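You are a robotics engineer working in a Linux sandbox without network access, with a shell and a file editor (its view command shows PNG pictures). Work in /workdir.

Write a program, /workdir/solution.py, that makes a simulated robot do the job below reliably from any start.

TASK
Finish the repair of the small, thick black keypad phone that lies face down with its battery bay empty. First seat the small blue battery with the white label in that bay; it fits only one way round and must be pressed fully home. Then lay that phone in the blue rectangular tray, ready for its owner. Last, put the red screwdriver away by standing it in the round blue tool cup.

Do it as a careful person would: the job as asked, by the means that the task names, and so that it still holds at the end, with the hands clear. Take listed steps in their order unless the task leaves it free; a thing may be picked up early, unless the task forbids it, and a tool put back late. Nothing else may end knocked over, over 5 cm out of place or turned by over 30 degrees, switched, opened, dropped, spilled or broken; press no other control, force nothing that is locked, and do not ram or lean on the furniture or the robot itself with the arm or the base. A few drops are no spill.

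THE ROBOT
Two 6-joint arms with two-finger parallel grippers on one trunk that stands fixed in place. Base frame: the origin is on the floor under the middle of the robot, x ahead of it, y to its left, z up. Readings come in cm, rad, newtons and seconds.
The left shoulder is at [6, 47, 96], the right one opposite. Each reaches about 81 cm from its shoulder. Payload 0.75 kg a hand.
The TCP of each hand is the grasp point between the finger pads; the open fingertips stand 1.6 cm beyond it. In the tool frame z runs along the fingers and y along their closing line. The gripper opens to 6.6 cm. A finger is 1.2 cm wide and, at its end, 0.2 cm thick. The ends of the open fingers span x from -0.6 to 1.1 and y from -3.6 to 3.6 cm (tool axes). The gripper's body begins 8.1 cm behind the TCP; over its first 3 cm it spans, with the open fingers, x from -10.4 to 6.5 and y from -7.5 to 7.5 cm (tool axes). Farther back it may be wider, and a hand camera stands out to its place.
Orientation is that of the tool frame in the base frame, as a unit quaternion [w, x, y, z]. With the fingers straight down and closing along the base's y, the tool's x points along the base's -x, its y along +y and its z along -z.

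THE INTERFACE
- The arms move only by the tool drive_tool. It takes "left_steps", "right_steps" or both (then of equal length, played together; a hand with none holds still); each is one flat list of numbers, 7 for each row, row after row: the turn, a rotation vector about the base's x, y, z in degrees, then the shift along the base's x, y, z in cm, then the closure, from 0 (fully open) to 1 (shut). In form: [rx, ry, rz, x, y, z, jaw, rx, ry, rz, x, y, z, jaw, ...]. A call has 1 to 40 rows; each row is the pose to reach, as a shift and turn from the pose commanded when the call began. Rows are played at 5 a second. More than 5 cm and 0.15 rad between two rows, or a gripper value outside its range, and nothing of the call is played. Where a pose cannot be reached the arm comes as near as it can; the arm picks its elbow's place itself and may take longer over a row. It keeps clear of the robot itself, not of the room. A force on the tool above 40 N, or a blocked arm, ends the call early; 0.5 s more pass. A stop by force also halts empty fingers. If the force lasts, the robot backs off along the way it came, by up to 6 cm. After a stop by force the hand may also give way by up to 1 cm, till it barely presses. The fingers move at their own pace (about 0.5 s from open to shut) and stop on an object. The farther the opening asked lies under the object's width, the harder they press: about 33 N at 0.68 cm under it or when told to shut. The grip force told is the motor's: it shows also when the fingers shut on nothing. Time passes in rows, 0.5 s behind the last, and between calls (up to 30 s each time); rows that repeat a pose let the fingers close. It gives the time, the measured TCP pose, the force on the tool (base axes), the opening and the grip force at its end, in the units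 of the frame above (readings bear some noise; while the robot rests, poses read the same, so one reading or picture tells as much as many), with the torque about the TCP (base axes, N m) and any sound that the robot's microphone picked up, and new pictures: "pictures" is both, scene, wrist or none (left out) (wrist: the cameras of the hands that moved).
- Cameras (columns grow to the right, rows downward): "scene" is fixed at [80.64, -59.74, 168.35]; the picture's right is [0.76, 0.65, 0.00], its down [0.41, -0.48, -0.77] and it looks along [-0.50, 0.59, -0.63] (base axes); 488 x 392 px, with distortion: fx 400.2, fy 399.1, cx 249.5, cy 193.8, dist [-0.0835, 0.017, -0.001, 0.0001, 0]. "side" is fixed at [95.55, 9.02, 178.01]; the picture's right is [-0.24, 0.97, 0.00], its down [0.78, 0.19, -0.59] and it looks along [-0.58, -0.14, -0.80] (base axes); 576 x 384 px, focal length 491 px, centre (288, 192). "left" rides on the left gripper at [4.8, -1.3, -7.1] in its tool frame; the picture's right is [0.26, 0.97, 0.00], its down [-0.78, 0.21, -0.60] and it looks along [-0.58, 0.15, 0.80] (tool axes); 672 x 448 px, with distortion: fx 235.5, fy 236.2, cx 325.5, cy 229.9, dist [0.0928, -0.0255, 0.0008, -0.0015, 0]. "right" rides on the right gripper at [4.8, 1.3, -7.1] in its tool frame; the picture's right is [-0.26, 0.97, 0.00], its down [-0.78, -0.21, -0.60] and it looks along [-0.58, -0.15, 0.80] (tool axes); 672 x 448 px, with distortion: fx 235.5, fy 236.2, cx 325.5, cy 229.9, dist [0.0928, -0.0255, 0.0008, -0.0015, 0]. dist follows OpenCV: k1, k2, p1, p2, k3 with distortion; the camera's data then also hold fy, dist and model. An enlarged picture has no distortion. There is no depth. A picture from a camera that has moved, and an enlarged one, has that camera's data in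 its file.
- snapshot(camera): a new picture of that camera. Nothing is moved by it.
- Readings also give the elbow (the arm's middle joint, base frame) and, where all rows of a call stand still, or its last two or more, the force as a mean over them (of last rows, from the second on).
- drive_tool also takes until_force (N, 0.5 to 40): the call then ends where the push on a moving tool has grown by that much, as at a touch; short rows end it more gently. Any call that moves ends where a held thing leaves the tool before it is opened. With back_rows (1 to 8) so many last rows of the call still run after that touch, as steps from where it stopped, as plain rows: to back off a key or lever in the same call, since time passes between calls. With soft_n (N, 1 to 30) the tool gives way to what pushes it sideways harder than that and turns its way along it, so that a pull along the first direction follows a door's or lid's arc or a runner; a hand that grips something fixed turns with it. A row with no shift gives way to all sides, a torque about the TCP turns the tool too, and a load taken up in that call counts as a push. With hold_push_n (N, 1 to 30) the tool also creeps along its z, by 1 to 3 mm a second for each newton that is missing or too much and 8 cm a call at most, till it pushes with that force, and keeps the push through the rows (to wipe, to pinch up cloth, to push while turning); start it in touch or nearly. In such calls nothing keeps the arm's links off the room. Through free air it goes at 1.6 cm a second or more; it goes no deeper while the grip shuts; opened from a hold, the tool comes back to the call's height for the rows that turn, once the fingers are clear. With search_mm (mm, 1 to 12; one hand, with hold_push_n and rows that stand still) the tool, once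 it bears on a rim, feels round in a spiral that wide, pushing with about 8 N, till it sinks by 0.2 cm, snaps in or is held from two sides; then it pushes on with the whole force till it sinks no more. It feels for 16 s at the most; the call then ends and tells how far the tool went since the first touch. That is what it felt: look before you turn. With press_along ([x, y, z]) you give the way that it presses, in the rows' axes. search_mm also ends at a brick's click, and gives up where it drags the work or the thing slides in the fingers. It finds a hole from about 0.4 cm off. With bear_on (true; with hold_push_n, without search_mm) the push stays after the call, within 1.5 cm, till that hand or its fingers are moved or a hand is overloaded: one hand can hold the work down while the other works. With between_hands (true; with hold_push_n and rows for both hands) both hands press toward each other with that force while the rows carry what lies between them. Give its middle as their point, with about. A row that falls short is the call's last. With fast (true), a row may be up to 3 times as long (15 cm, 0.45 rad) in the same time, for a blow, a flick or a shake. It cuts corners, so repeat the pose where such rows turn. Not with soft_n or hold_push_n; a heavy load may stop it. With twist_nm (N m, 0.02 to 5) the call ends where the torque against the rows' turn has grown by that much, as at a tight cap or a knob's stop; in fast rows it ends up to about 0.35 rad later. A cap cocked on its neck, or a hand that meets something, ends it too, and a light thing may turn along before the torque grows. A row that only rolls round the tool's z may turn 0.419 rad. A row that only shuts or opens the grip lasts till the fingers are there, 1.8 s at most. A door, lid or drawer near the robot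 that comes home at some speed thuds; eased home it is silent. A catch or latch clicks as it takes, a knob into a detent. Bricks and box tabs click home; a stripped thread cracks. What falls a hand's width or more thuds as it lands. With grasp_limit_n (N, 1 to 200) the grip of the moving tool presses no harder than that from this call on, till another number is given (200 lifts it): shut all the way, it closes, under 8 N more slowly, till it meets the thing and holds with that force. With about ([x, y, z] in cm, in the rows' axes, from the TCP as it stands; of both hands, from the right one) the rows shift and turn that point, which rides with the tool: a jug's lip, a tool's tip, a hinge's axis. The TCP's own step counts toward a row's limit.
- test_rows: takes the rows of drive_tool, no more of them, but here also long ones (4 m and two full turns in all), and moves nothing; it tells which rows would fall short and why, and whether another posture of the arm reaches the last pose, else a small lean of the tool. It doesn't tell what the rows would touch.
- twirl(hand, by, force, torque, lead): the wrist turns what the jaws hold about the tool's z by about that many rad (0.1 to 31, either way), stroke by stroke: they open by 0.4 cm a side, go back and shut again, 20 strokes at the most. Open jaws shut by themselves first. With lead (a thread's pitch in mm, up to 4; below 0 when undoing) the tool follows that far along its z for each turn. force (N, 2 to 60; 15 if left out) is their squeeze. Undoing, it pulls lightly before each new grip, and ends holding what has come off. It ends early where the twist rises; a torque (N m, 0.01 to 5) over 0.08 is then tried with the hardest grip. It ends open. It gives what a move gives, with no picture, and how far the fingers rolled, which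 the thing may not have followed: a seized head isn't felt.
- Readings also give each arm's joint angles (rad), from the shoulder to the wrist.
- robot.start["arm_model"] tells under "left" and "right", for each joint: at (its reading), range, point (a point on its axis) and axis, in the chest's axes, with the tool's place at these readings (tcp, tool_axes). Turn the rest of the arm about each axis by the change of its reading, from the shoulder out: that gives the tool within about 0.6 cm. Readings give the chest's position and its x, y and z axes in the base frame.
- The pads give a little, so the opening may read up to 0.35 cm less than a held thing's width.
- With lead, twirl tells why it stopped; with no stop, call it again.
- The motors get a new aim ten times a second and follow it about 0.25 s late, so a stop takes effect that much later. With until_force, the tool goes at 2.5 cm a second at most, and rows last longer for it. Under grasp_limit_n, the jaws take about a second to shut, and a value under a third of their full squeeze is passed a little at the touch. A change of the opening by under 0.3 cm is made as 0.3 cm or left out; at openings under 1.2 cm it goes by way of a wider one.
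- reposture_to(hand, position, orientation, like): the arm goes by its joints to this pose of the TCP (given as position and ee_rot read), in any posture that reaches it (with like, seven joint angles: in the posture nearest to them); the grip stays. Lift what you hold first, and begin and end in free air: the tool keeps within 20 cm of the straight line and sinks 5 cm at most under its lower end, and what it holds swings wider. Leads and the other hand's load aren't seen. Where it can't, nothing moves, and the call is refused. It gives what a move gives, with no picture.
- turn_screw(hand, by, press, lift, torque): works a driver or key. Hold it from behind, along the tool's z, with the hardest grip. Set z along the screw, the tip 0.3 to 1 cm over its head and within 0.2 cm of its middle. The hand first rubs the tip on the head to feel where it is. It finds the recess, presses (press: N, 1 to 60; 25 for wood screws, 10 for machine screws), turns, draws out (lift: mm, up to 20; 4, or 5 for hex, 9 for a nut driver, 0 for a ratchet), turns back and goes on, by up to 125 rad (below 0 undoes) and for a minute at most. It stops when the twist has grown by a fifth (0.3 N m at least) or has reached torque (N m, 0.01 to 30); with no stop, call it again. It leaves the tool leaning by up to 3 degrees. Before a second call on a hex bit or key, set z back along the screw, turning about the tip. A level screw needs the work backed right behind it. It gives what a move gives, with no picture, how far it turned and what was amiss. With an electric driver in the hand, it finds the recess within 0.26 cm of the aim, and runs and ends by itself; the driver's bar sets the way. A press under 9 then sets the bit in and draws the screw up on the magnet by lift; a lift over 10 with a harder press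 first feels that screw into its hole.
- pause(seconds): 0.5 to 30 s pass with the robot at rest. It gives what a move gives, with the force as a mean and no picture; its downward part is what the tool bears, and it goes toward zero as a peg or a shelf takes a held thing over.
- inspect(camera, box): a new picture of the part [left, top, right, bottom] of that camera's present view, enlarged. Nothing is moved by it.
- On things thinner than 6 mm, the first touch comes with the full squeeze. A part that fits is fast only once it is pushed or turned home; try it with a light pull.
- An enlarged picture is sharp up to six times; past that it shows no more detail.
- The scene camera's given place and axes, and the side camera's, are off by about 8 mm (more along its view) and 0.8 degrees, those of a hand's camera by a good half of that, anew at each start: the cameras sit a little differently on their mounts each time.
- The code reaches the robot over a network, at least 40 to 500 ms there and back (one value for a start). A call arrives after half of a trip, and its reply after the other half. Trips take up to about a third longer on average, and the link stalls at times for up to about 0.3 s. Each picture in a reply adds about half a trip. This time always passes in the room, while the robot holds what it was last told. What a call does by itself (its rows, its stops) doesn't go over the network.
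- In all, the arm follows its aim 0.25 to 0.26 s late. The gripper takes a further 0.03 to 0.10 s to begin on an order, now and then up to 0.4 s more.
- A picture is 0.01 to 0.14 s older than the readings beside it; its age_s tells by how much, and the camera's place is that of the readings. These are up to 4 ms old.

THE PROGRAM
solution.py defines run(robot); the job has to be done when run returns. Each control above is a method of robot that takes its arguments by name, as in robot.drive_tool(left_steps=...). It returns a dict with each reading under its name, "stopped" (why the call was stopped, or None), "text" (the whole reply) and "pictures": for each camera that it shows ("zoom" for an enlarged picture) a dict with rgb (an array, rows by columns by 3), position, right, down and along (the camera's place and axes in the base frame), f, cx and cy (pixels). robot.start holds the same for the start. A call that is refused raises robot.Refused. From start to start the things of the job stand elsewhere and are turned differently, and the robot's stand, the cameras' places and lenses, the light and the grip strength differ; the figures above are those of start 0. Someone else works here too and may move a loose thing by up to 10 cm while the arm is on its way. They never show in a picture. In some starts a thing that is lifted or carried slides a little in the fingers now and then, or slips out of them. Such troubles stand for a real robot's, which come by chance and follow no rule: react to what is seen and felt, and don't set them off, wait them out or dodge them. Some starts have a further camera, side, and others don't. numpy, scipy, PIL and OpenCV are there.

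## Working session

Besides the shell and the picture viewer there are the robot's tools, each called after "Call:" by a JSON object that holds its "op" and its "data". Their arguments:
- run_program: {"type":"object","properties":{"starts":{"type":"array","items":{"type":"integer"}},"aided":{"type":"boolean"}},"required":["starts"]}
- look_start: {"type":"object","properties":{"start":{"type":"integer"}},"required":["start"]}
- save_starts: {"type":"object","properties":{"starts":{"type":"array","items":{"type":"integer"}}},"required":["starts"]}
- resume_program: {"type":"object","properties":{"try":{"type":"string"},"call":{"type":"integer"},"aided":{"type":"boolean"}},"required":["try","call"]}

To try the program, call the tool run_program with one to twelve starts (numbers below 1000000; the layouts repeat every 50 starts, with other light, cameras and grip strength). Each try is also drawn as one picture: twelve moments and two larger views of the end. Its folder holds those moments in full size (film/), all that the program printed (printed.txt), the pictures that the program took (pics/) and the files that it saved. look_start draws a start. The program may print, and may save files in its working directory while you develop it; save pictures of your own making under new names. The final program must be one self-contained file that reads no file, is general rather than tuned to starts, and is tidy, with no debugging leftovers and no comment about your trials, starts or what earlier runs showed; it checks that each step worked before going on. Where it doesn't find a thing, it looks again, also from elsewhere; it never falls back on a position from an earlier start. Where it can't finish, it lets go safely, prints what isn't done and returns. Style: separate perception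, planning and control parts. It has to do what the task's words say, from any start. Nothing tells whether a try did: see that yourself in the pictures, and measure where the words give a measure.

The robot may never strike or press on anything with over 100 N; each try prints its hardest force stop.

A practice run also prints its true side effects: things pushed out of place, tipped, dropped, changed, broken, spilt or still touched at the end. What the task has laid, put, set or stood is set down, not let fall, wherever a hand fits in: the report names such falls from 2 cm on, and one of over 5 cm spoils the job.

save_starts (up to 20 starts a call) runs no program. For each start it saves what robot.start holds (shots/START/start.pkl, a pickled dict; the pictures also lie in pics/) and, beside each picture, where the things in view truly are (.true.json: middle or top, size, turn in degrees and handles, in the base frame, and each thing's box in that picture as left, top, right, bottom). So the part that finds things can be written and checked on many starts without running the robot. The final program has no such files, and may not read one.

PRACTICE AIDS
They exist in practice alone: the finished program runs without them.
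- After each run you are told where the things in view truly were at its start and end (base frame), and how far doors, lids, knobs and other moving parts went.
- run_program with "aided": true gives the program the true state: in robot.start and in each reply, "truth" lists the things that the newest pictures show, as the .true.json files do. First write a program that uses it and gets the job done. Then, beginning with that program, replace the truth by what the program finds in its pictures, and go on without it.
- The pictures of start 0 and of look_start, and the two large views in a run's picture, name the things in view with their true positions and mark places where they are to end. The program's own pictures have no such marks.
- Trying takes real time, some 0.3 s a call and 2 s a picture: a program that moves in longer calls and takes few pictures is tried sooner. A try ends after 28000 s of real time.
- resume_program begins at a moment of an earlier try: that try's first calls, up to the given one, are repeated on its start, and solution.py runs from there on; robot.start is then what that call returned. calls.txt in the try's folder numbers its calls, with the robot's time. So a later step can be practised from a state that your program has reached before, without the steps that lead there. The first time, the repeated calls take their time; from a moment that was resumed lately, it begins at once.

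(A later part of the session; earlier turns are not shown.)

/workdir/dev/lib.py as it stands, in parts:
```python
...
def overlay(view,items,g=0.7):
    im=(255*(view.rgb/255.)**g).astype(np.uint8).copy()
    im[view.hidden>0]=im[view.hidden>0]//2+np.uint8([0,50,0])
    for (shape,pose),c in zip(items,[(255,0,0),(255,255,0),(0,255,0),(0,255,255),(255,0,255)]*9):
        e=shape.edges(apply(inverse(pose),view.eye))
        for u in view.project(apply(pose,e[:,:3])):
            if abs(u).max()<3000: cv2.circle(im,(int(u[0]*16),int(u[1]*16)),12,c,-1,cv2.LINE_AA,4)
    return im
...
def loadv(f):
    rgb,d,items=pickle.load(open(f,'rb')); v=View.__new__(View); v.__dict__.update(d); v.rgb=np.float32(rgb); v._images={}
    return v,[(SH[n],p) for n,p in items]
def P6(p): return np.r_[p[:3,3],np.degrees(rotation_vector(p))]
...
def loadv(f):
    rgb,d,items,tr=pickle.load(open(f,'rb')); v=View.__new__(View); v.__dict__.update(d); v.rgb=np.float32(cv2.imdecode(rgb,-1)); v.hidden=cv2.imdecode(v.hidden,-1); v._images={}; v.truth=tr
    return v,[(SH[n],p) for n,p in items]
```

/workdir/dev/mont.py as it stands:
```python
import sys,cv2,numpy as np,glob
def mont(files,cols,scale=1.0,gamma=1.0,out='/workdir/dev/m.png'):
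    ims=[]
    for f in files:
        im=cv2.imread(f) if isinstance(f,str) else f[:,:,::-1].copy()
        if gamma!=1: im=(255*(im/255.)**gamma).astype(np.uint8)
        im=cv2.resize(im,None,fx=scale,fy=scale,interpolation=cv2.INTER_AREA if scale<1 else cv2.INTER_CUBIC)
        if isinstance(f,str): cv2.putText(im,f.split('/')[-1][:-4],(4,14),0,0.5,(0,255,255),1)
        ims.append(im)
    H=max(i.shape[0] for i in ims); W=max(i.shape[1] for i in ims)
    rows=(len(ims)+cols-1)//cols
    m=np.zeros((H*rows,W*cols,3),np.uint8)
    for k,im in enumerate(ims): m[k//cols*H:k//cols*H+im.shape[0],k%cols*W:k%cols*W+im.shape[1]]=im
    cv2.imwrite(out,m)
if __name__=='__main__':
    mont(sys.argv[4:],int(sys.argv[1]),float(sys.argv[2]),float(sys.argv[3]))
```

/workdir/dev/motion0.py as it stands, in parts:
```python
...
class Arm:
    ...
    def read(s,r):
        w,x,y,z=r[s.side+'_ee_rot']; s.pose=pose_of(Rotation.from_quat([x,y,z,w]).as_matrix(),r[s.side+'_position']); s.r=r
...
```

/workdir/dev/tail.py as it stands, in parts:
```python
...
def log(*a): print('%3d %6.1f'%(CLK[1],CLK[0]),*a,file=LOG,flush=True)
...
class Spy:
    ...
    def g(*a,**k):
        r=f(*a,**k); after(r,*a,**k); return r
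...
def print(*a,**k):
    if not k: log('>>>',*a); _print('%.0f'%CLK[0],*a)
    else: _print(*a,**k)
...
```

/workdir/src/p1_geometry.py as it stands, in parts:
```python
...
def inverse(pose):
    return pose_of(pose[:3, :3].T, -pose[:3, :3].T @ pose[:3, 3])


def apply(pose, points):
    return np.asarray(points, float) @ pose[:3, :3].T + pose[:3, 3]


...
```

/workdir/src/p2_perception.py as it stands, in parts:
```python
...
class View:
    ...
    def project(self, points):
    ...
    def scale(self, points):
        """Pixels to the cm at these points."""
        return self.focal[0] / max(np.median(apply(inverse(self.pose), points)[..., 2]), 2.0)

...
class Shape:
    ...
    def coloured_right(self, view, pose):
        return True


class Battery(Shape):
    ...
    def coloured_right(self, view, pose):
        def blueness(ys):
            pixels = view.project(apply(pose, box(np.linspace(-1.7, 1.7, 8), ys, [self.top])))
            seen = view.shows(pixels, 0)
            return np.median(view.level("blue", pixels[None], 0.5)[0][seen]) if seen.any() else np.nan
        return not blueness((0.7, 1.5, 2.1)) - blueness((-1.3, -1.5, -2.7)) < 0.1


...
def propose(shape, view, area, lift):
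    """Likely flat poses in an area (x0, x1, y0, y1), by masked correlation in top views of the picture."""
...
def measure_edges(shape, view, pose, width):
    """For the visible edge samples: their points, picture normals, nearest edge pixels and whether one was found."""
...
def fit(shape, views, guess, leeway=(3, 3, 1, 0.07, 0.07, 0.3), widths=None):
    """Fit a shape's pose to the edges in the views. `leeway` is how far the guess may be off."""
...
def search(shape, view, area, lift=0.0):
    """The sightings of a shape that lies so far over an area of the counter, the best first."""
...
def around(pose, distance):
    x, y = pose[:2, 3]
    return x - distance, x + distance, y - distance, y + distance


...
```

View /workdir/dev/m.png

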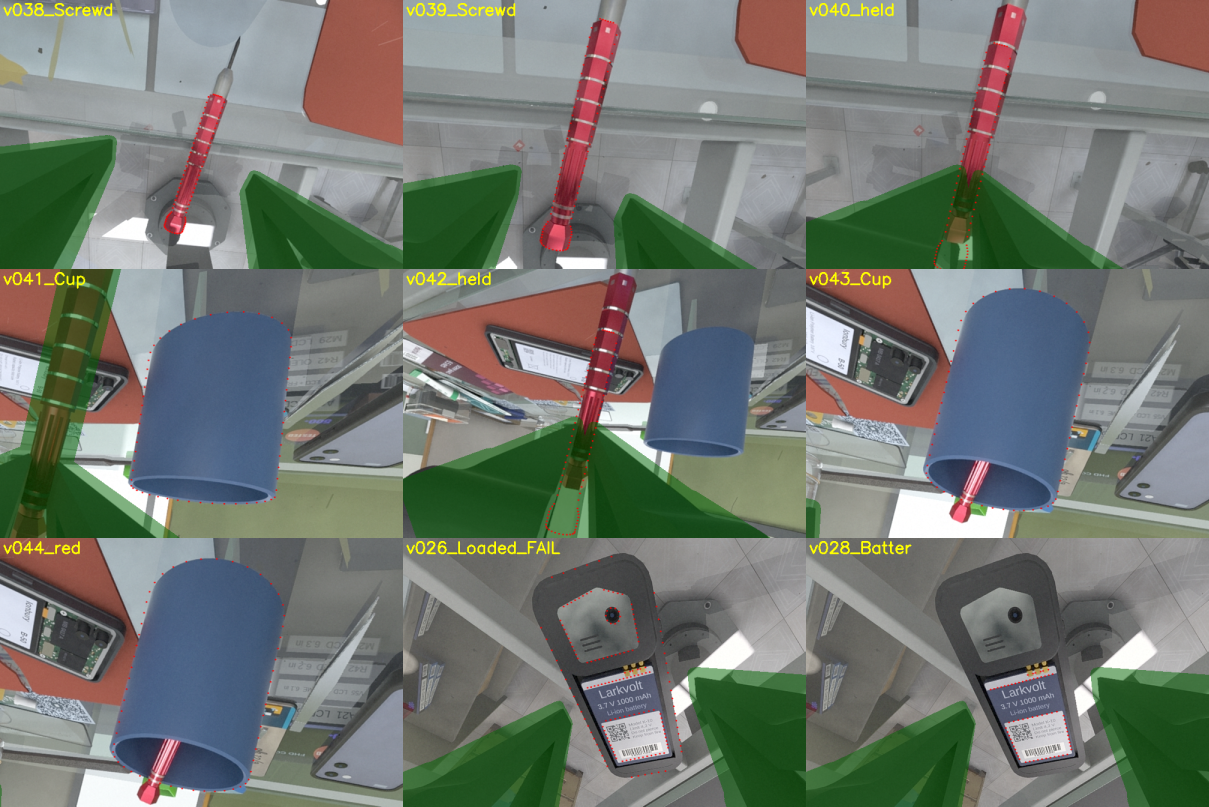

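Call:
{"op": "run_program", "data": {"starts": [1,2,3,5,6,7,12,13], "aided": true}}

```text
start 1: the program ran to its end; ended at 181 s after 145 calls; force stops 2, the hardest at 40 N; side effects: none; picture: runs/015_start1/film.png
truly, at the start (base frame, cm): keypad phone middle [42.2, -19.6, 90.7], turned 91.0 degrees; blue parts tray middle [42.1, 5.9, 91.7], turned -30.0 degrees; red screwdriver middle [43.9, -9.8, 90.5], turned 73.0 degrees; blue tool cup middle [66.1, -7.5, 94.3], turned -90.0 degrees; swivel cap middle [49.4, -11.5, 90.6], turned to -0.0 degrees (shut 0.0, open 360.0); blue battery middle [49.0, -33.0, 90.3], turned -90.0 degrees; phone battery middle [64.2, -22.1, 90.7], turned -36.0 degrees
truly, at the end (base frame, cm): keypad phone middle [42.2, -19.6, 90.7], turned 91.0 degrees; blue parts tray middle [42.1, 5.9, 91.7], turned -30.0 degrees; red screwdriver middle [43.9, -9.8, 90.5], turned 73.0 degrees; blue tool cup middle [66.1, -7.5, 94.3], turned -90.0 degrees; power button middle [39.1, -17.0, 90.7], slid to -0.0 (shut 0.0, open 0.1); blue battery middle [43.7, -19.6, 91.1], turned 91.0 degrees; swivel cap middle [49.4, -11.5, 90.6], turned to -0.0 degrees (shut 0.0, open 360.0)
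truly, parts that move: swivel cap turns from 0 (shut) to 360 (open) degrees: -0 at the start, -0 to -0 on the way, -0 at the end; power button slides from 0 (shut) to 1 (open) mm: -0 at the start, -0 to -0 on the way, -0 at the end; swivel cap turns from 0 (shut) to 360 (open) degrees: -0 at the start, -0 to -0 on the way, -0 at the end; swivel cap turns from 0 (shut) to 360 (open) degrees: 0 at the start, 0 to 0 on the way, 0 at the end; tweezers leg turns from 0 (shut) to 3 (open) degrees: 3 at the start, 3 to 3 on the way, 3 at the end; right board screw turns from 0 (shut) to 1080 (open) degrees: 0 at the start, 0 to 0 on the way, 0 at the end; left board screw turns from 0 (shut) to 1080 (open) degrees: 0 at the start, 0 to 0 on the way, 0 at the end
42 setback: the right arm was stopped: stopped in row 4 (right hand): the force on the tool passed its limit at 40 N (the readings are from after the stop); the commanded pose is now the measured one
44 setback: the right arm was stopped: stopped in row 4 (right hand): the force on the tool passed its limit at 40 N (the readings are from after the stop); the commanded pose is now the measured one
101 setback: the phone with its battery was not where it was expected
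106 setback: the phone with its battery was not where it was expected
114 setback: the phone with its battery was not where it was expected
122 setback: the phone with its battery was not where it was expected
133 setback: the phone with its battery was not where it was expected
142 setback: the phone with its battery was not where it was expected
150 setback: the phone with its battery was not where it was expected
158 setback: the phone with its battery was not where it was expected
166 setback: the phone with its battery was not where it was expected
174 setback: the phone with its battery was not where it was expected
174 Not done: laying the phone in the tray, standing the screwdriver in the cup; the phone with its battery was not where it was expected

start 2: the program ran to its end; ended at 356 s after 178 calls; force stops 0; side effects: none; picture: runs/015_start2/film.png
truly, at the start (base frame, cm): keypad phone middle [36.6, -8.8, 90.7], turned -88.0 degrees; blue parts tray middle [33.0, 19.2, 91.7], turned -167.0 degrees; red screwdriver middle [40.7, 4.7, 90.5], turned 36.0 degrees; blue tool cup middle [54.2, 10.3, 94.3], turned 50.0 degrees; swivel cap middle [44.1, 0.1, 90.6], turned to -0.0 degrees (shut 0.0, open 360.0); blue battery middle [44.0, -23.0, 90.3], turned -90.0 degrees; phone battery middle [59.2, -12.1, 90.7], turned -36.0 degrees; silver middle frame middle [54.6, 26.2, 90.3], turned -2.0 degrees; opened phone middle [59.9, -11.1, 90.8], turned -36.0 degrees; red work mat top [61.3, -22.3, 90.3], turned -90.0 degrees
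truly, at the end (base frame, cm): keypad phone middle [33.1, 19.2, 91.1], turned 12.0 degrees; blue parts tray middle [33.0, 19.2, 91.7], turned -167.0 degrees; red screwdriver middle [40.7, 4.7, 90.5], turned 36.0 degrees; blue tool cup middle [54.2, 10.3, 94.3], turned 50.0 degrees; blue battery middle [33.5, 17.7, 91.5], turned 13.0 degrees; silver middle frame middle [54.6, 26.2, 90.3], turned -2.0 degrees; old screen middle [61.0, -41.5, 90.1], turned -91.0 degrees; plum 6.5 inch screen guard middle [60.0, -31.4, 90.0], turned -77.0 degrees; white glue tube middle [62.0, -41.2, 91.4], turned -78.0 degrees
truly, parts that move: swivel cap turns from 0 (shut) to 360 (open) degrees: -0 at the start, -0 to -0 on the way, -0 at the end; power button slides from 0 (shut) to 1 (open) mm: -0 at the start, -0 to -0 on the way, -0 at the end; swivel cap turns from 0 (shut) to 360 (open) degrees: -0 at the start, -0 to -0 on the way, -0 at the end; swivel cap turns from 0 (shut) to 360 (open) degrees: 0 at the start, 0 to 0 on the way, 0 at the end; tweezers leg turns from 0 (shut) to 3 (open) degrees: 3 at the start, 3 to 3 on the way, 3 at the end; left board screw turns from 0 (shut) to 1080 (open) degrees: 0 at the start, 0 to 0 on the way, 0 at the end; torch box lid turns from 0 (shut) to 105 (open) degrees: -0 at the start, -0 to -0 on the way, -0 at the end
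107 setback: the phone was not where it was expected
326 setback: cannot find the tray
330 setback: the phone with its battery was not where it was expected
330 setback: no grip brings the phone with its battery there
330 setback: no grip brings the phone with its battery there
330 setback: no grip brings the phone with its battery there
330 setback: no grip brings the phone with its battery there
330 setback: no grip brings the phone with its battery there
330 setback: no grip brings the phone with its battery there
330 setback: no grip brings the phone with its battery there
330 setback: no grip brings the phone with its battery there
330 Not done: laying the phone in the tray, standing the screwdriver in the cup; no grip brings the phone with its battery there

start 3: the program ran to its end; ended at 567 s after 356 calls; force stops 2, the hardest at 40 N; side effects: none; picture: runs/015_start3/film.png
truly, at the start (base frame, cm): keypad phone middle [35.3, -1.0, 90.7], turned 8.0 degrees; blue parts tray middle [34.9, 29.6, 91.7], turned -36.0 degrees; red screwdriver middle [32.3, 8.8, 90.5], turned -93.0 degrees; blue tool cup middle [54.1, 18.9, 94.3], turned -80.0 degrees; swivel cap middle [26.5, 9.0, 90.6], turned to -0.0 degrees (shut 0.0, open 360.0); silver middle frame middle [54.6, 36.2, 90.3], turned -2.0 degrees; torch box lid middle [67.6, -41.6, 95.3], turned to -0.0 degrees (shut 0.0, open 105.0); old screen middle [61.1, -31.5, 90.1], turned -91.0 degrees; white glue tube middle [62.0, -31.1, 91.4], turned -78.0 degrees; head torch middle [67.5, -41.8, 92.3], turned -84.0 degrees; blue battery middle [44.0, -13.0, 90.3], turned -90.0 degrees
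truly, at the end (base frame, cm): keypad phone middle [34.9, 29.6, 91.1], turned -36.0 degrees; blue parts tray middle [34.9, 29.6, 91.7], turned -36.0 degrees; red screwdriver middle [31.2, 13.0, 90.5], turned -88.0 degrees; blue tool cup middle [54.1, 18.9, 94.3], turned -80.0 degrees; blue battery middle [34.0, 28.3, 91.5], turned -36.0 degrees; swivel cap middle [25.4, 12.8, 90.6], turned to -0.1 degrees (shut 0.0, open 360.0); silver middle frame middle [54.6, 36.2, 90.3], turned -2.0 degrees; old screen middle [61.1, -31.5, 90.1], turned -91.0 degrees; white glue tube middle [62.0, -31.1, 91.4], turned -78.0 degrees
truly, parts that move: swivel cap turns from 0 (shut) to 360 (open) degrees: -0 at the start, -0.1 to -0 on the way, -0.1 at the end; torch box lid turns from 0 (shut) to 105 (open) degrees: -0 at the start, -0 to -0 on the way, -0 at the end; power button slides from 0 (shut) to 1 (open) mm: -0 at the start, -0 to -0 on the way, -0 at the end; swivel cap turns from 0 (shut) to 360 (open) degrees: -0 at the start, -0 to -0 on the way, -0 at the end; swivel cap turns from 0 (shut) to 360 (open) degrees: 0 at the start, 0 to 0 on the way, 0 at the end; tweezers leg turns from 0 (shut) to 3 (open) degrees: 3 at the start, 3 to 3 on the way, 3 at the end; swivel cap turns from 0 (shut) to 360 (open) degrees: -0.1 at the start, -0.1 to -0.1 on the way, -0.1 at the end; swivel cap turns from 0 (shut) to 360 (open) degrees: 0 at the start, 0 to 0 on the way, 0 at the end
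110 setback: the phone with its battery has moved
120 setback: the phone with its battery has moved
123 setback: the left arm was stopped: stopped in row 11 (left hand): the force on the tool passed its limit at 40 N (the readings are from after the stop); the commanded pose is now the measured one
126 setback: the left arm was stopped: stopped in row 10 (left hand): the force on the tool passed its limit at 40 N (the readings are from after the stop); the commanded pose is now the measured one
135 setback: the phone with its battery was not where it was expected
268 setback: cannot find the tray
342 setback: cannot find the tray
415 setback: cannot find the tray
489 setback: cannot find the tray
562 setback: cannot find the tray
562 Not done: laying the phone in the tray, standing the screwdriver in the cup; cannot find the tray

start 5: the program ran to its end; ended at 982 s after 605 calls; force stops 0; side effects: none; picture: runs/015_start5/film.png
truly, at the start (base frame, cm): keypad phone middle [32.6, -3.9, 90.7], turned -38.0 degrees; blue parts tray middle [36.9, 24.8, 91.7], turned -129.0 degrees; red screwdriver middle [47.0, 7.0, 90.5], turned -168.0 degrees; blue tool cup middle [64.3, 8.4, 94.3], turned -86.0 degrees; swivel cap middle [45.8, 12.6, 90.6], turned to -0.0 degrees (shut 0.0, open 360.0); silver middle frame middle [54.6, 31.2, 90.3], turned -2.0 degrees; blue battery middle [44.0, -18.0, 90.3], turned -90.0 degrees; old screen middle [61.1, -36.5, 90.1], turned -91.0 degrees; white glue tube middle [62.0, -36.1, 91.4], turned -78.0 degrees; torch box lid middle [67.6, -46.6, 95.3], turned to -0.0 degrees (shut 0.0, open 105.0); head torch middle [67.5, -46.8, 92.3], turned -84.0 degrees; plum 6.5 inch screen guard middle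 [60.0, -26.4, 90.0], turned -77.0 degrees; clear torch box middle [67.6, -46.7, 92.3], turned -84.0 degrees
truly, at the end (base frame, cm): keypad phone middle [36.9, 24.7, 91.1], turned -129.0 degrees; blue parts tray middle [36.9, 24.8, 91.7], turned -129.0 degrees; red screwdriver middle [47.0, 7.0, 90.5], turned -168.0 degrees; blue tool cup middle [64.3, 8.4, 94.3], turned -86.0 degrees; blue battery middle [35.7, 25.7, 91.5], turned -129.0 degrees; silver middle frame middle [54.6, 31.2, 90.3], turned -2.0 degrees; swivel cap middle [45.8, 12.6, 90.6], turned to -0.0 degrees (shut 0.0, open 360.0); old screen middle [61.1, -36.5, 90.1], turned -91.0 degrees; white glue tube middle [62.0, -36.1, 91.4], turned -78.0 degrees; plum 6.5 inch screen guard middle [60.0, -26.4, 90.0], turned -77.0 degrees
truly, parts that move: swivel cap turns from 0 (shut) to 360 (open) degrees: -0 at the start, -0 to -0 on the way, -0 at the end; torch box lid turns from 0 (shut) to 105 (open) degrees: -0 at the start, -0 to -0 on the way, -0 at the end; power button slides from 0 (shut) to 1 (open) mm: -0 at the start, -0 to -0 on the way, -0 at the end; swivel cap turns from 0 (shut) to 360 (open) degrees: -0 at the start, -0 to -0 on the way, -0 at the end; swivel cap turns from 0 (shut) to 360 (open) degrees: 0 at the start, 0 to 0 on the way, 0 at the end; left board screw turns from 0 (shut) to 1080 (open) degrees: 0 at the start, 0 to 0 on the way, 0 at the end; tweezers leg turns from 0 (shut) to 3 (open) degrees: 3 at the start, 3 to 3 on the way, 3 at the end
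253 setback: cannot find the tray
333 setback: cannot find the tray
414 setback: cannot find the tray
493 setback: cannot find the tray
573 setback: cannot find the tray
654 setback: cannot find the tray
735 setback: cannot find the tray
815 setback: cannot find the tray
896 setback: cannot find the tray
976 setback: cannot find the tray
976 Not done: laying the phone in the tray, standing the screwdriver in the cup; cannot find the tray

start 6: the program ran to its end; ended at 273 s after 228 calls; force stops 0; side effects: none; picture: runs/015_start6/film.png
truly, at the start (base frame, cm): keypad phone middle [48.4, 3.0, 90.7], turned 2.0 degrees; blue parts tray middle [37.8, 19.6, 91.7], turned 157.0 degrees; red screwdriver middle [37.3, 7.8, 90.5], turned 110.0 degrees; blue tool cup middle [66.1, 12.5, 94.3], turned -90.0 degrees; swivel cap middle [42.7, 9.8, 90.6], turned to -0.0 degrees (shut 0.0, open 360.0); silver middle frame middle [59.6, 36.2, 90.3], turned -2.0 degrees
truly, at the end (base frame, cm): keypad phone middle [31.9, -3.8, 90.7], turned 0.0 degrees; blue parts tray middle [37.8, 19.6, 91.7], turned 157.0 degrees; red screwdriver middle [37.3, 7.8, 90.5], turned 110.0 degrees; blue tool cup middle [66.1, 12.5, 94.3], turned -90.0 degrees; swivel cap middle [42.7, 9.8, 90.6], turned to -0.0 degrees (shut 0.0, open 360.0); silver middle frame middle [59.6, 36.2, 90.3], turned -2.0 degrees; blue battery middle [31.9, -5.3, 91.1], turned 0.0 degrees
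truly, parts that move: swivel cap turns from 0 (shut) to 360 (open) degrees: -0 at the start, -0 to -0 on the way, -0 at the end; swivel cap turns from 0 (shut) to 360 (open) degrees: -0 at the start, -0 to -0 on the way, -0 at the end; swivel cap turns from 0 (shut) to 360 (open) degrees: 0 at the start, 0 to 0 on the way, 0 at the end; tweezers leg turns from 0 (shut) to 3 (open) degrees: 3 at the start, 3 to 3 on the way, 3 at the end; power button slides from 0 (shut) to 1 (open) mm: -0 at the start, -0 to -0 on the way, -0 at the end
166 setback: the phone with its battery was not where it was expected
169 setback: the tray has moved
181 setback: the phone with its battery was not where it was expected
193 setback: the phone with its battery was not where it was expected
204 setback: the phone with its battery was not where it was expected
217 setback: the phone with its battery was not where it was expected
229 setback: the phone with its battery was not where it was expected
241 setback: the phone with its battery was not where it was expected
252 setback: the phone with its battery was not where it was expected
260 setback: the phone with its battery was not where it was expected
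260 Not done: laying the phone in the tray, standing the screwdriver in the cup; the phone with its battery was not where it was expected

start 7: the program ran to its end; ended at 134 s after 81 calls; force stops 0; side effects: none; picture: runs/015_start7/film.png
truly, at the start (base frame, cm): keypad phone middle [37.0, -6.8, 90.7], turned -124.0 degrees; blue parts tray middle [31.9, 16.0, 91.7], turned 64.0 degrees; red screwdriver middle [45.8, 7.6, 90.5], turned -164.0 degrees; blue tool cup middle [53.8, 12.2, 94.3], turned 17.0 degrees; swivel cap middle [44.2, 13.1, 90.6], turned to -0.0 degrees (shut 0.0, open 360.0); blue battery middle [44.0, -18.0, 90.3], turned -90.0 degrees; old screen middle [61.1, -36.5, 90.1], turned -91.0 degrees; white glue tube middle [62.0, -36.1, 91.4], turned -78.0 degrees; torch box lid middle [67.6, -46.6, 95.3], turned to -0.0 degrees (shut 0.0, open 105.0); head torch middle [67.5, -46.8, 92.3], turned -84.0 degrees; silver middle frame middle [54.6, 31.2, 90.3], turned -2.0 degrees; plum 6.5 inch screen guard middle [60.0, -26.4, 90.0], turned -77.0 degrees; clear torch box middle [67.6, -46.7, 92.3], turned -84.0 degrees
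truly, at the end (base frame, cm): keypad phone middle [37.0, -6.8, 90.7], turned -124.0 degrees; blue parts tray middle [31.9, 16.0, 91.7], turned 64.0 degrees; red screwdriver middle [45.8, 7.6, 90.5], turned -164.0 degrees; blue tool cup middle [53.8, 12.2, 94.3], turned 17.0 degrees; blue battery middle [44.0, -18.0, 90.3], turned -90.0 degrees; silver middle frame middle [54.6, 31.2, 90.3], turned -2.0 degrees; power button middle [38.0, -10.6, 90.7], slid to -0.0 (shut 0.0, open 0.1); swivel cap middle [44.2, 13.1, 90.6], turned to -0.0 degrees (shut 0.0, open 360.0); old screen middle [61.1, -36.5, 90.1], turned -91.0 degrees; white glue tube middle [62.0, -36.1, 91.4], turned -78.0 degrees
truly, parts that move: swivel cap turns from 0 (shut) to 360 (open) degrees: -0 at the start, -0 to -0 on the way, -0 at the end; torch box lid turns from 0 (shut) to 105 (open) degrees: -0 at the start, -0 to -0 on the way, -0 at the end; swivel cap turns from 0 (shut) to 360 (open) degrees: -0 at the start, -0 to -0 on the way, -0 at the end; swivel cap turns from 0 (shut) to 360 (open) degrees: 0 at the start, 0 to 0 on the way, 0 at the end; tweezers leg turns from 0 (shut) to 3 (open) degrees: 3 at the start, 3 to 3 on the way, 3 at the end; power button slides from 0 (shut) to 1 (open) mm: -0 at the start, -0 to -0 on the way, -0 at the end
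32 setback: the phone was not where it was expected
42 setback: the phone was not where it was expected
52 setback: the phone was not where it was expected
63 setback: the phone was not where it was expected
73 setback: the phone was not where it was expected
83 setback: the phone was not where it was expected
94 setback: the phone was not where it was expected
104 setback: the phone was not where it was expected
114 setback: the phone was not where it was expected
124 setback: the phone was not where it was expected
124 Not done: seating the battery, laying the phone in the tray, standing the screwdriver in the cup; the phone was not where it was expected

start 12: the program ran to its end; ended at 338 s after 231 calls; force stops 0; side effects: none; picture: runs/015_start12/film.png
truly, at the start (base frame, cm): keypad phone middle [39.2, -17.9, 90.7], turned -9.0 degrees; blue parts tray middle [44.4, 23.2, 91.7], turned 74.0 degrees; red screwdriver middle [46.0, -0.7, 90.5], turned 98.0 degrees; blue tool cup middle [58.3, 5.2, 94.3], turned 142.0 degrees; blue battery middle [49.0, -23.0, 90.3], turned -90.0 degrees; swivel cap middle [51.7, 0.1, 90.6], turned to -0.0 degrees (shut 0.0, open 360.0)
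truly, at the end (base frame, cm): keypad phone middle [34.1, 4.5, 90.7], turned -16.0 degrees; blue parts tray middle [44.4, 23.2, 91.7], turned 74.0 degrees; red screwdriver middle [46.0, -0.7, 90.5], turned 98.0 degrees; blue tool cup middle [58.3, 5.2, 94.3], turned 142.0 degrees; silver middle frame middle [59.6, 26.2, 90.3], turned -2.0 degrees; blue battery middle [33.7, 3.0, 91.1], turned -16.0 degrees
truly, parts that move: swivel cap turns from 0 (shut) to 360 (open) degrees: -0 at the start, -0 to -0 on the way, -0 at the end; power button slides from 0 (shut) to 1 (open) mm: -0 at the start, -0 to -0 on the way, -0 at the end; swivel cap turns from 0 (shut) to 360 (open) degrees: -0 at the start, -0 to -0 on the way, -0 at the end; swivel cap turns from 0 (shut) to 360 (open) degrees: 0 at the start, 0 to 0 on the way, 0 at the end; tweezers leg turns from 0 (shut) to 3 (open) degrees: 3 at the start, 3 to 3 on the way, 3 at the end
79 setback: the battery slipped out of the fingers
207 setback: the phone with its battery was not where it was expected
215 setback: the phone with its battery has moved
232 setback: the phone with its battery was not where it was expected
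240 setback: the phone with its battery has moved
259 setback: the phone with its battery was not where it was expected
267 setback: the phone with its battery has moved
284 setback: the phone with its battery was not where it was expected
303 setback: the phone with its battery was not where it was expected
311 setback: the phone with its battery has moved
328 setback: the phone with its battery was not where it was expected
328 Not done: laying the phone in the tray, standing the screwdriver in the cup; the phone with its battery was not where it was expected

start 13: the program ran to its end; ended at 861 s after 632 calls; force stops 0; side effects: none; picture: runs/015_start13/film.png
truly, at the start (base frame, cm): keypad phone middle [45.4, -4.4, 90.7], turned 101.0 degrees; blue parts tray middle [43.5, 28.8, 91.7], turned 5.0 degrees; red screwdriver middle [45.6, 18.6, 90.5], turned 88.0 degrees; blue tool cup middle [64.3, 8.3, 94.3], turned -91.0 degrees; swivel cap middle [51.4, 18.4, 90.6], turned to -0.0 degrees (shut 0.0, open 360.0); blue battery middle [49.0, -18.0, 90.3], turned -90.0 degrees; silver middle frame middle [59.6, 31.2, 90.3], turned -2.0 degrees
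truly, at the end (base frame, cm): keypad phone middle [37.8, 39.4, 92.7], turned -173.0 degrees; blue parts tray middle [43.5, 28.8, 91.7], turned 5.0 degrees; red screwdriver middle [45.6, 18.6, 90.5], turned 88.0 degrees; blue tool cup middle [64.3, 8.3, 94.3], turned -91.0 degrees; blue battery middle [37.7, 40.9, 92.6], turned -173.0 degrees; swivel cap middle [51.4, 18.4, 90.6], turned to -0.0 degrees (shut 0.0, open 360.0); silver middle frame middle [59.6, 31.2, 90.3], turned -2.0 degrees
truly, parts that move: swivel cap turns from 0 (shut) to 360 (open) degrees: -0 at the start, -0 to -0 on the way, -0 at the end; swivel cap turns from 0 (shut) to 360 (open) degrees: -0 at the start, -0 to -0 on the way, -0 at the end; swivel cap turns from 0 (shut) to 360 (open) degrees: 0 at the start, 0 to 0 on the way, 0 at the end; tweezers leg turns from 0 (shut) to 3 (open) degrees: 3 at the start, 3 to 3 on the way, 3 at the end; power button slides from 0 (shut) to 1 (open) mm: -0 at the start, -0 to -0 on the way, -0 at the end; right board screw turns from 0 (shut) to 1080 (open) degrees: 0 at the start, 0 to 0 on the way, 0 at the end; torch box lid turns from 0 (shut) to 105 (open) degrees: -0 at the start, -0 to -0 on the way, -0 at the end
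171 setback: the phone with its battery slipped out of the fingers
195 setback: the phone with its battery slipped out of the fingers
233 setback: the phone with its battery slipped out of the fingers
318 setback: cannot find the phone with its battery
407 setback: cannot find the phone with its battery
498 setback: cannot find the phone with its battery
586 setback: cannot find the phone with its battery
675 setback: cannot find the phone with its battery
765 setback: cannot find the phone with its battery
855 setback: cannot find the phone with its battery
855 Not done: laying the phone in the tray, standing the screwdriver in the cup; cannot find the phone with its battery
```

```bash
cd /workdir; sed -n 12,48p runs/015_start1/log.txt | cut -c1-190; echo ...; grep -n "BAY" runs/015_start*/log.txt | cut -c1-120; grep -h -A8 "PLAN phone with" runs/015_start1/log.txt | head -24 | cut -c1-190
```

```text
 11    9.8 v006_Screwd_FAIL doubt 2.0
 13    9.8 v007_Screwd doubt 2.0 sup 0.63 seen 1.00 delta [-0.03  0.22 -0.32 -0.43  0.03 -0.31] TRUE err (-0.1 -0.3 0.4) foot 89.9
 13    9.8 detour [ 40.99 -20.09  90.     0.     0.   -75.  ] 4.60262458517848
 13    9.8 PLAN battery right cost 0.5 y 0.0 tilt 0 roll 0 cam -1 goal tilt 0
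 14   15.9   viewpoint battery [0.  0.  3.4]
 15   20.8   travel right [ 47.84 -34.12  95.1 ] err [-0.34 -0.03 -0.81] 1.3 q [ 0.3   0.51  1.34 -0.    1.31  0.3 ]
 16   20.8 v008_Batter doubt 2.0 sup 1.00 seen 1.00 delta [-1.22  1.68 -0.05  1.75 -1.19  2.28] TRUE err (0.1 0.1 1.9) foot 90.0
 16   20.8   lean right [ 1.2   1.74 -2.28] dz 0.07
 17   20.8   watch []
 17   20.8 PLAN battery right cost 0.5 y 0.0 tilt 0 roll 0 cam -1 goal tilt 0
 18   22.3   viewpoint battery [0.  0.  0.9]
 19   24.1   travel right [ 49.44 -32.89  92.6 ] err [-0.12 -0.07 -0.27] 0.7 q [ 0.32  0.58  1.31 -0.03  1.24  0.31]
 20   24.1 v009_Batter doubt 0.4 sup 1.00 seen 1.00 delta [-0.08 -0.01  0.03  0.16 -0.05  0.05] TRUE err (0.0 0.2 -0.3) foot 90.0
 20   24.1   lean right [ 1.26  1.9  -2.33] dz 0.04
 22   26.5   settle [ 0.07 -0.03 -0.14] 0.3 h 0.85
 24   29.4   settle [-0.06 -0.06 -0.  ] 0.1 h 0.10
 25   29.4 v010_Batter doubt 0.3 sup 1.00 seen 1.00 delta [0.01 0.01 0.03 0.06 0.02 0.03] TRUE err (0.0 0.2 -0.3) foot 90.0
 25   29.4   lean right [ 1.24  1.96 -2.36] dz 0.01
 25   29.4   settle [-0.07 -0.05 -0.03] 0.1 h 0.07
 26   31.3   GRIP 3.77
 28   33.1 v011_held sup 1.00 seen 0.88 delta [ 0.05  0.04  0.    0.13  0.12 -0.06]
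 28   33.1   viewpoint phone [10.94 -2.19  3.  ]
 29   40.7   travel right [ 54.92 -20.49  95.55] err [ 0.22  0.07 -0.29] 3.9 q [ 0.51  1.1   0.29 -0.03  1.8  -2.68]
 30   40.7 v012_Phone doubt 2.0 sup 0.92 seen 1.00 delta [-0.68  0.58 -0.07 -0.08 -0.7  -0.76] TRUE err (0.1 0.6 -1.6) foot 90.0
 30   40.7   lean right [ 0.52  2.03 -1.61] dz 0.08
 30   40.7 PLAN battery right cost 0.3 y -0.1 tilt -0 roll -0 cam -1 goal tilt 0
 30   40.7   viewpoint phone [ 0.   -1.39  1.5 ]
 31   42.5 STOPPED stopped in row 4 (right hand): the force on the tool passed its limit at 40 N (the readings are from after the stop); the commanded pose is now the measured one
 31   42.5 >>> setback: the right arm was stopped: stopped in row 4 (right hand): the force on the tool passed its limit at 40 N (the readings are from after the stop); the commanded pose is
 31   42.5   viewpoint phone [10.94 -2.19  3.  ]
 32   43.8 STOPPED stopped in row 4 (right hand): the force on the tool passed its limit at 40 N (the readings are from after the stop); the commanded pose is now the measured one
 32   43.8 >>> setback: the right arm was stopped: stopped in row 4 (right hand): the force on the tool passed its limit at 40 N (the readings are from after the stop); the commanded pose is
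 32   43.8   viewpoint phone [10.94 -2.19  3.  ]
 33   46.9   travel right [ 54.32 -21.41  95.55] err [ 0.    0.06 -1.43] 1.2 q [ 0.5   0.93  0.65 -0.02  1.56 -2.68]
 34   46.9 v013_Phone doubt 2.0 sup 0.89 seen 1.00 delta [-0.19 -0.12  0.08 -0.34  0.22  0.1 ] TRUE err (0.2 0.2 -0.8) foot 90.0
 34   46.9   lean right [ 0.74  2.37 -1.71] dz -0.08
 34   46.9 PLAN battery right cost 0.3 y -0.1 tilt -0 roll -0 cam -1 goal tilt 0
...
runs/015_start1/log.txt:70: 54   75.4 BAY [ 0.01 -0.03  0.13  0.18  0.46 -0.15]
runs/015_start1/log.txt:81: 62   88.3 BAY [ 0.01 -0.03  0.02  0.1   0.39 -0.15]
runs/015_start12/log.txt:103: 84  128.7 BAY [-0.   -0.08  0.12  0.44 -0.58 -0.12]
runs/015_start12/log.txt:114: 91  141.1 BAY [-0.01 -0.11 -0.    0.36 -0.5  -0.12]
runs/015_start13/log.txt:82: 75  119.5 BAY [ 0.05 -0.04  0.1   0.65  0.09  0.16]
runs/015_start13/log.txt:93: 83  133.0 BAY [ 0.01 -0.03 -0.02  0.55  0.34  0.19]
runs/015_start2/log.txt:92: 76  142.4 BAY [ 0.01 -0.02  0.17 -0.98  0.05 -0.  ]
runs/015_start2/log.txt:103: 86  161.4 BAY [ 0.01  0.01  0.06 -1.03  0.18  0.07]
runs/015_start3/log.txt:58: 44   65.5 BAY [-0.02  0.04  0.14 -0.18  0.11 -0.05]
runs/015_start3/log.txt:69: 51   77.7 BAY [ 0.01  0.02  0.02 -0.23  0.16 -0.06]
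runs/015_start5/log.txt:63: 57   83.3 BAY [ 0.   -0.01  0.12  0.29  0.53  0.1 ]
runs/015_start5/log.txt:74: 65   98.2 BAY [ 0.01  0.01 -0.01  0.05  0.11  0.04]
runs/015_start6/log.txt:81: 74  124.8 BAY [ 0.01  0.04  0.08  0.37  0.17 -0.16]
runs/015_start6/log.txt:92: 82  138.2 BAY [ 0.02 -0.02 -0.01  0.46  0.39 -0.19]
 62   88.3 PLAN phone with its battery right cost 4.3 y -0.2 tilt 30 roll 0 cam +1 goal tilt 30
 63   90.4   viewpoint phone with its battery [-2.19  0.    4.4 ]
 64   98.0   travel right [ 39.66 -19.39  96.58] err [ 0.06  0.01 -0.  ] 2.7 q [ 0.87  0.29  1.67 -0.53  0.89  1.11]
 65   98.0 v026_Loaded_FAIL doubt 2.0
 67   98.0 v027_Loaded_FAIL doubt 2.0
 68   98.0 v028_Loaded_FAIL doubt 2.0
 71  101.4 v029_Loaded doubt 2.0 sup 0.86 seen 1.00 delta [-0.1   0.08 -0.11 -0.21 -0.85  0.18] TRUE err (-0.1 0.2 -1.0) foot 90.0
 71  101.4 >>> setback: the phone with its battery was not where it was expected
 71  101.4 detour [ 42.99 -20.09  90.     0.     0.    60.  ] 4.632504517316051
 71  101.4 PLAN phone with its battery right cost 4.3 y -0.2 tilt 30 roll 0 cam +1 goal tilt 30
 72  104.2   viewpoint phone with its battery [-2.19  0.    4.4 ]
 73  106.0   travel right [ 39.73 -19.36  96.58] err [-0.03  0.08  0.11] 0.2 q [ 0.87  0.27  1.71 -0.56  0.84  1.14]
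 74  106.0 v030_Loaded_FAIL doubt 2.0
 76  106.0 v031_Loaded doubt 2.0 sup 0.70 seen 1.00 delta [-0.01  0.04 -0.04  0.87 -0.05 -0.06] TRUE err (-0.5 0.8 -0.1) foot 90.0
 76  106.0 >>> setback: the phone with its battery was not where it was expected
 76  106.0 detour [ 40.99 -20.09  90.     0.     0.    60.  ] 4.657300550520196
 76  106.0 PLAN phone with its battery right cost 4.3 y -0.2 tilt 30 roll 0 cam +1 goal tilt 30
 77  108.6   viewpoint phone with its battery [-2.19  0.    4.4 ]
 78  110.1   travel right [ 39.34 -18.82  96.89] err [-0.11 -0.19 -0.24] 0.3 q [ 0.88  0.27  1.71 -0.55  0.85  1.13]
 79  110.1 v032_Loaded_FAIL doubt 2.0
 81  110.1 v033_Loaded_FAIL doubt 2.0
 82  110.1 v034_Loaded_FAIL doubt 2.0
 83  110.1 v035_Loaded_FAIL doubt 2.0
 84  110.1 v036_Loaded_FAIL doubt 2.0
```

```bash
cd /workdir/dev; python - <<'E'
from lib import *
import re
ims=[]
for s,n in ((1,1),(2,2),(3,2),(5,1),(6,1),(7,2),(12,2)):
    run='/workdir/runs/015_start%d'%s
    L=open(run+'/log.txt').read().split('\n')
    names=[m.group(1) for l in L for m in [re.search(r'(v\d+_\w+FAIL)',l)] if m and float(l.split()[1])>22]
    for nme in names[:n]:
        v,it=loadv(run+'/'+nme+'.pkl'); im=overlay(v,it[:1]); cv2.putText(im,'%d '%s+nme,(5,25),0,0.9,(255,255,0),2); ims.append(im)
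mont(ims,4,0.55)
E
```

```text
(no output)
```

View /workdir/dev/m.png

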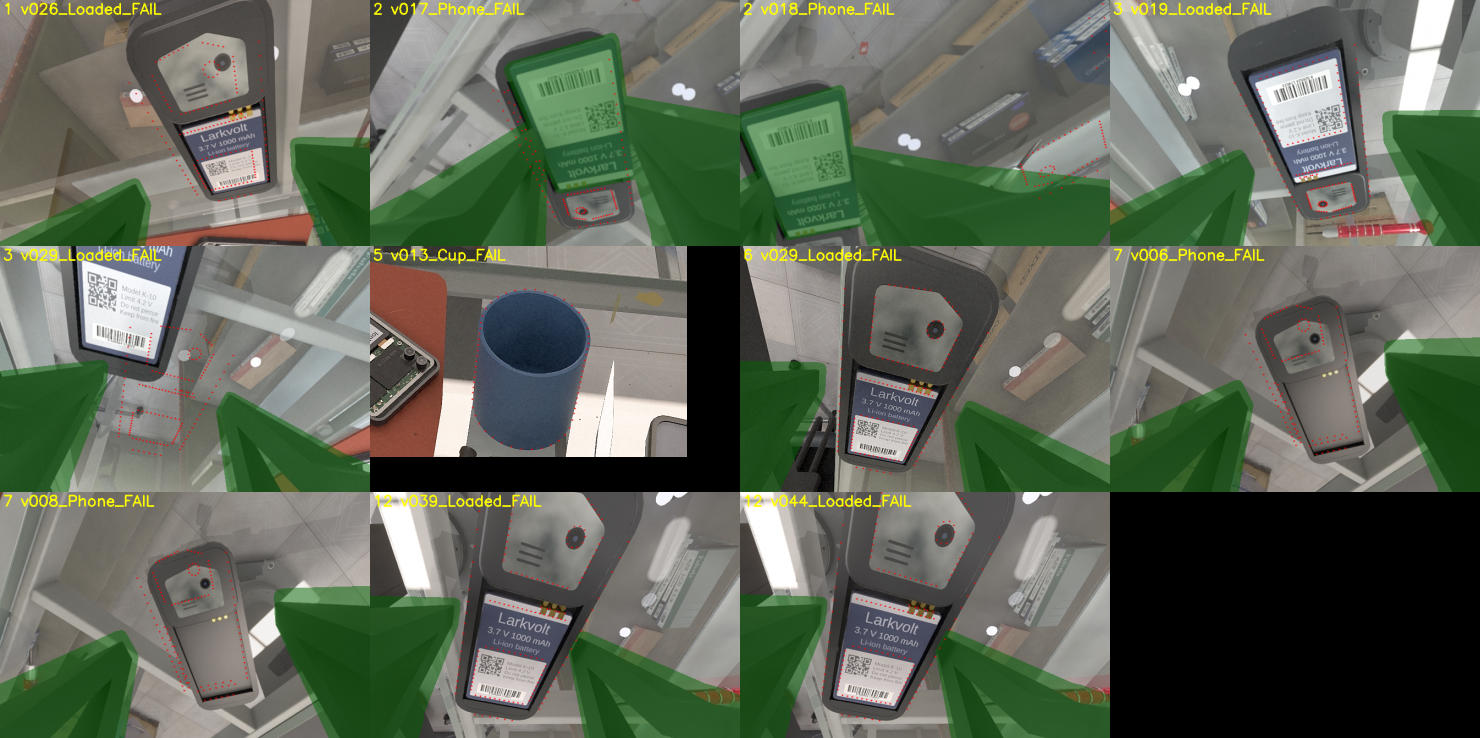

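```bash
cd /workdir/dev; cat lib.py; python - <<'E'
from lib import *
for s,n in ((1,26),(2,17),(3,19),(5,13),(6,29),(7,6),(7,8),(12,39),(12,44)):
    f=glob.glob('/workdir/runs/015_start%d/v%03d_*'%(s,n))[0]
    v,it=loadv(f); sh,g=it[1]
    for doubt in (0.4,2.0):
        angle=0.02+0.03*doubt
        b=fit(sh,[v],g,(doubt + 0.3, doubt + 0.3, 0.2 + 0.4 * doubt, angle, angle, 3 * angle))
        print(s,n,sh.name,doubt,'%.2f %.2f'%(b.support,b.seen),sh.coloured_right(v,b.pose),P6(inverse(g)@b.pose))
    b=fit(sh,[v],g,widths=(0.2,0.12,0.06,0.04)); print('    narrow','%.2f'%b.support,P6(inverse(g)@b.pose))
    for gg,m in propose(sh,v,around(g,4),0)[:3]:
        b=fit(sh,[v],gg); print('    prop %.2f'%m,P6(inverse(g)@gg)[[0,1,5]],'%.2f'%b.support,P6(inverse(g)@b.pose))
E
```

```text
import glob
for f in sorted(glob.glob('/workdir/src/p*.py')): exec(compile(open(f).read(),f,'exec'))
import pickle, json, os, sys, time
from mont import mont
np.set_printoptions(suppress=True,precision=2,linewidth=170)
def overlay(view,items,g=0.7):
    im=(255*(view.rgb/255.)**g).astype(np.uint8).copy()
    im[view.hidden>0]=im[view.hidden>0]//2+np.uint8([0,50,0])
    for (shape,pose),c in zip(items,[(255,0,0),(255,255,0),(0,255,0),(0,255,255),(255,0,255)]*9):
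        e=shape.edges(apply(inverse(pose),view.eye))
        for u in view.project(apply(pose,e[:,:3])):
            if abs(u).max()<3000: cv2.circle(im,(int(u[0]*16),int(u[1]*16)),12,c,-1,cv2.LINE_AA,4)
    return im
NAMES={'battery':'blue battery','phone':'keypad phone','tray':'blue parts tray','cup':'blue tool cup','screwdriver':'red screwdriver'}
def true_pose(t,shape):
    t=t.get(NAMES[shape.name])
    return None if t is None else flat_pose(*t['centre'][:2],np.radians(t['yaw']))@shift(z=shape.rest_height)
SH={s.name:s for s in (BATTERY,PHONE,LOADED_PHONE,TRAY,CUP,SCREWDRIVER)}
def loadv(f):
    rgb,d,items=pickle.load(open(f,'rb')); v=View.__new__(View); v.__dict__.update(d); v.rgb=np.float32(rgb); v._images={}
    return v,[(SH[n],p) for n,p in items]
def P6(p): return np.r_[p[:3,3],np.degrees(rotation_vector(p))]
SH={type(s).__name__:s for s in (BATTERY,PHONE,PHONE_BACK,LOADED_PHONE,TRAY,CUP,SCREWDRIVER)}
def loadv(f):
    rgb,d,items,tr=pickle.load(open(f,'rb')); v=View.__new__(View); v.__dict__.update(d); v.rgb=np.float32(cv2.imdecode(rgb,-1)); v.hidden=cv2.imdecode(v.hidden,-1); v._images={}; v.truth=tr
    return v,[(SH[n],p) for n,p in items]
1 26 phone with its battery 0.4 0.70 1.00 True [0.52 0.33 0.31 0.37 0.36 0.69]
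1 26 phone with its battery 2.0 0.63 1.00 True [ 0.52  0.29  0.34 -0.41  0.29  0.71]
    narrow 0.28 [-0.26  0.43  0.58  1.61  1.24 -0.43]
    prop 0.79 [ 0.6  -0.   -2.12] 0.63 [ 0.52  0.29  0.34 -0.41  0.28  0.71]
    prop 0.67 [  3.19  -2.81 -90.12] 0.62 [  3.26  -2.05   0.59   2.08   2.75 -89.7 ]
    prop 0.58 [-2.21 -3.   93.88] 0.41 [-2.12 -2.08  0.63  2.75 -2.1  90.38]
2 17 phone 0.4 0.67 0.69 True [-0.03  0.1   0.08  0.07  1.15  2.13]
2 17 phone 2.0 0.64 0.69 True [-0.05  0.08  0.11 -0.18  1.71  2.11]
    narrow 0.90 [-0.2   0.17  0.02  0.17 -0.5  -0.98]
    prop 0.54 [-1.04  3.79  8.04] 0.15 [-0.93  3.74 -0.06 -2.41  0.77  6.83]
    prop 0.53 [   2.2     0.58 -143.96] 0.21 [   2.29    1.01   -0.13    2.03   -2.63 -147.42]
3 19 phone with its battery 0.4 0.70 1.00 True [-0.01  0.07  0.01 -0.63  0.15 -0.04]
3 19 phone with its battery 2.0 0.62 1.00 True [-0.02  0.04  0.06 -1.07 -0.11 -0.18]
    narrow 0.62 [-0.02  0.04  0.06 -1.07 -0.12 -0.18]
    prop 0.82 [-0.   -0.   -0.69] 0.62 [-0.02  0.04  0.06 -1.07 -0.12 -0.18]
    prop 0.59 [  2.66  -2.43 -88.69] 0.23 [  2.58  -2.7    0.31  -3.98  -0.69 -89.67]
    prop 0.54 [-2.6  -2.44 87.31] 0.30 [-2.56 -2.47 -0.2   0.7   0.11 89.94]
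5 13 cup 0.4 0.42 1.00 True [ 0.03 -0.05 -0.01 -0.96  0.25 -0.55]
5 13 cup 2.0 0.43 1.00 True [ 0.03 -0.06 -0.01 -1.08  0.23 -3.78]
    narrow 0.40 [ 0.02 -0.06 -0.03 -1.13  0.17 -1.33]
    prop 0.55 [ 0.4  -0.03 -3.87] 0.38 [ 0.22 -0.06  0.32  0.07  0.96 -3.61]
6 29 phone with its battery 0.4 0.66 1.00 True [-0.02 -0.03 -0.06  0.21  0.22 -0.06]
6 29 phone with its battery 2.0 0.66 1.00 True [-0.02 -0.03 -0.06  0.22  0.25 -0.07]
    narrow 0.66 [-0.02 -0.03 -0.06  0.22  0.26 -0.06]
    prop 0.79 [-0.   -0.    0.01] 0.66 [-0.02 -0.03 -0.06  0.23  0.26 -0.06]
    prop 0.72 [  2.6   -2.4  -87.99] 0.45 [  2.66  -2.49   0.17   3.62   2.68 -90.08]
    prop 0.72 [-2.8  -2.   80.01] 0.66 [-2.74 -2.4   0.17  3.17 -3.44 89.23]
7 6 phone 0.4 0.46 1.00 True [ 0.5   0.11  0.06 -1.54  0.18  1.6 ]
7 6 phone 2.0 0.46 1.00 True [ 0.49  0.1   0.05 -1.72  0.81  1.63]
    narrow 0.21 [0.1  0.02 0.23 1.2  0.56 0.86]
    prop 0.57 [   2.65    3.23 -156.  ] 0.10 [   2.77    3.04    0.07    0.76   -1.03 -153.78]
    prop 0.52 [  -0.12    0.89 -108.  ] 0.11 [  -0.26    1.28    0.41   -0.99    0.59 -108.86]
7 8 phone 0.4 0.47 1.00 True [ 0.53  0.08  0.04 -1.4   0.19  1.59]
7 8 phone 2.0 0.47 1.00 True [ 0.52  0.07  0.03 -1.54  0.52  1.64]
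    narrow 0.20 [ 0.13  0.18  0.24 -0.27  0.56  0.84]
    prop 0.60 [   2.65    2.51 -156.04] 0.07 [   3.07    2.61   -0.09   -0.27    0.3  -156.65]
    prop 0.54 [   0.05    0.28 -108.04] 0.07 [  -0.15    0.09   -0.33   -0.4     1.15 -106.68]
    prop 0.46 [ -1.66  -0.4  123.96] 0.23 [ -1.56  -0.4    0.05   0.04  -1.4  122.62]
12 39 phone with its battery 0.4 0.61 0.89 True [-0.01 -0.04  0.03  0.03 -0.28  0.04]
12 39 phone with its battery 2.0 0.61 0.89 True [-0.01 -0.04  0.03  0.02 -0.34  0.04]
    narrow 0.61 [-0.01 -0.04  0.03  0.02 -0.33  0.04]
    prop 0.78 [-0.   -0.   -0.95] 0.61 [-0.01 -0.04  0.03  0.02 -0.33  0.03]
    prop 0.71 [-2.82 -2.62 87.05] 0.63 [-2.76 -2.54  0.2   3.98 -3.98 89.67]
    prop 0.68 [  2.57  -2.62 -88.95] 0.51 [  2.63  -2.56   0.21   4.07   3.95 -90.19]
12 44 phone with its battery 0.4 0.61 0.89 True [-0.   -0.08  0.05  0.09 -0.21  0.04]
12 44 phone with its battery 2.0 0.61 0.89 True [ 0.   -0.08  0.05  0.08 -0.24  0.04]
    narrow 0.61 [ 0.   -0.08  0.05  0.08 -0.24  0.04]
    prop 0.78 [ 0.05 -0.19 -1.16] 0.61 [ 0.   -0.08  0.05  0.08 -0.25  0.04]
    prop 0.71 [-2.72 -3.   94.84] 0.83 [-2.75 -2.75  0.27  0.6  -0.24 89.64]
    prop 0.67 [  2.8   -2.77 -89.16] 0.53 [  2.68  -2.57   0.26   5.01   2.55 -88.88]
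```

```bash
cd /workdir/dev; cat >> lib.py <<'E'
def detail(v,sh,pose,width=None,g=0.7):
    im=(255*(v.rgb/255.)**g).astype(np.uint8).copy(); im[v.hidden>0]=im[v.hidden>0]//2+np.uint8([0,50,0])
    m=measure_edges(sh,v,pose,width or sh.search_widths[-1])
    if m is None: return im
    pts,nor,tg,found,rad=m[:5]; px=v.project(apply(pose,pts)); miss=np.sum((px-tg)*nor,1)/rad
    for u,f,mm in zip(px,found,miss):
        c=(0,255,0) if f and abs(mm)<0.45 else (255,160,0) if f else (255,0,0)
        cv2.circle(im,(int(u[0]*16),int(u[1]*16)),24,c,-1,cv2.LINE_AA,4)
    return im
E
python - <<'E'
from lib import *
ims=[]
for s,n in ((1,26),(3,19),(6,29),(7,6),(12,44),(5,13)):
    f=glob.glob('/workdir/runs/015_start%d/v%03d_*'%(s,n))[0]
    v,it=loadv(f); sh,g=it[1]
    b=fit(sh,[v],g); ims.append(detail(v,sh,b.pose)); print(v.size,v.scale(g[None,:3,3]))
mont(ims,3,0.8)
E
```

```text
[672 448] 31.50798511664621
[672 448] 29.37547762904158
[672 448] 32.885581567476166
[672 448] 24.886363465418437
[672 448] 35.03773996825799
[576 384] 24.421836385660434
```

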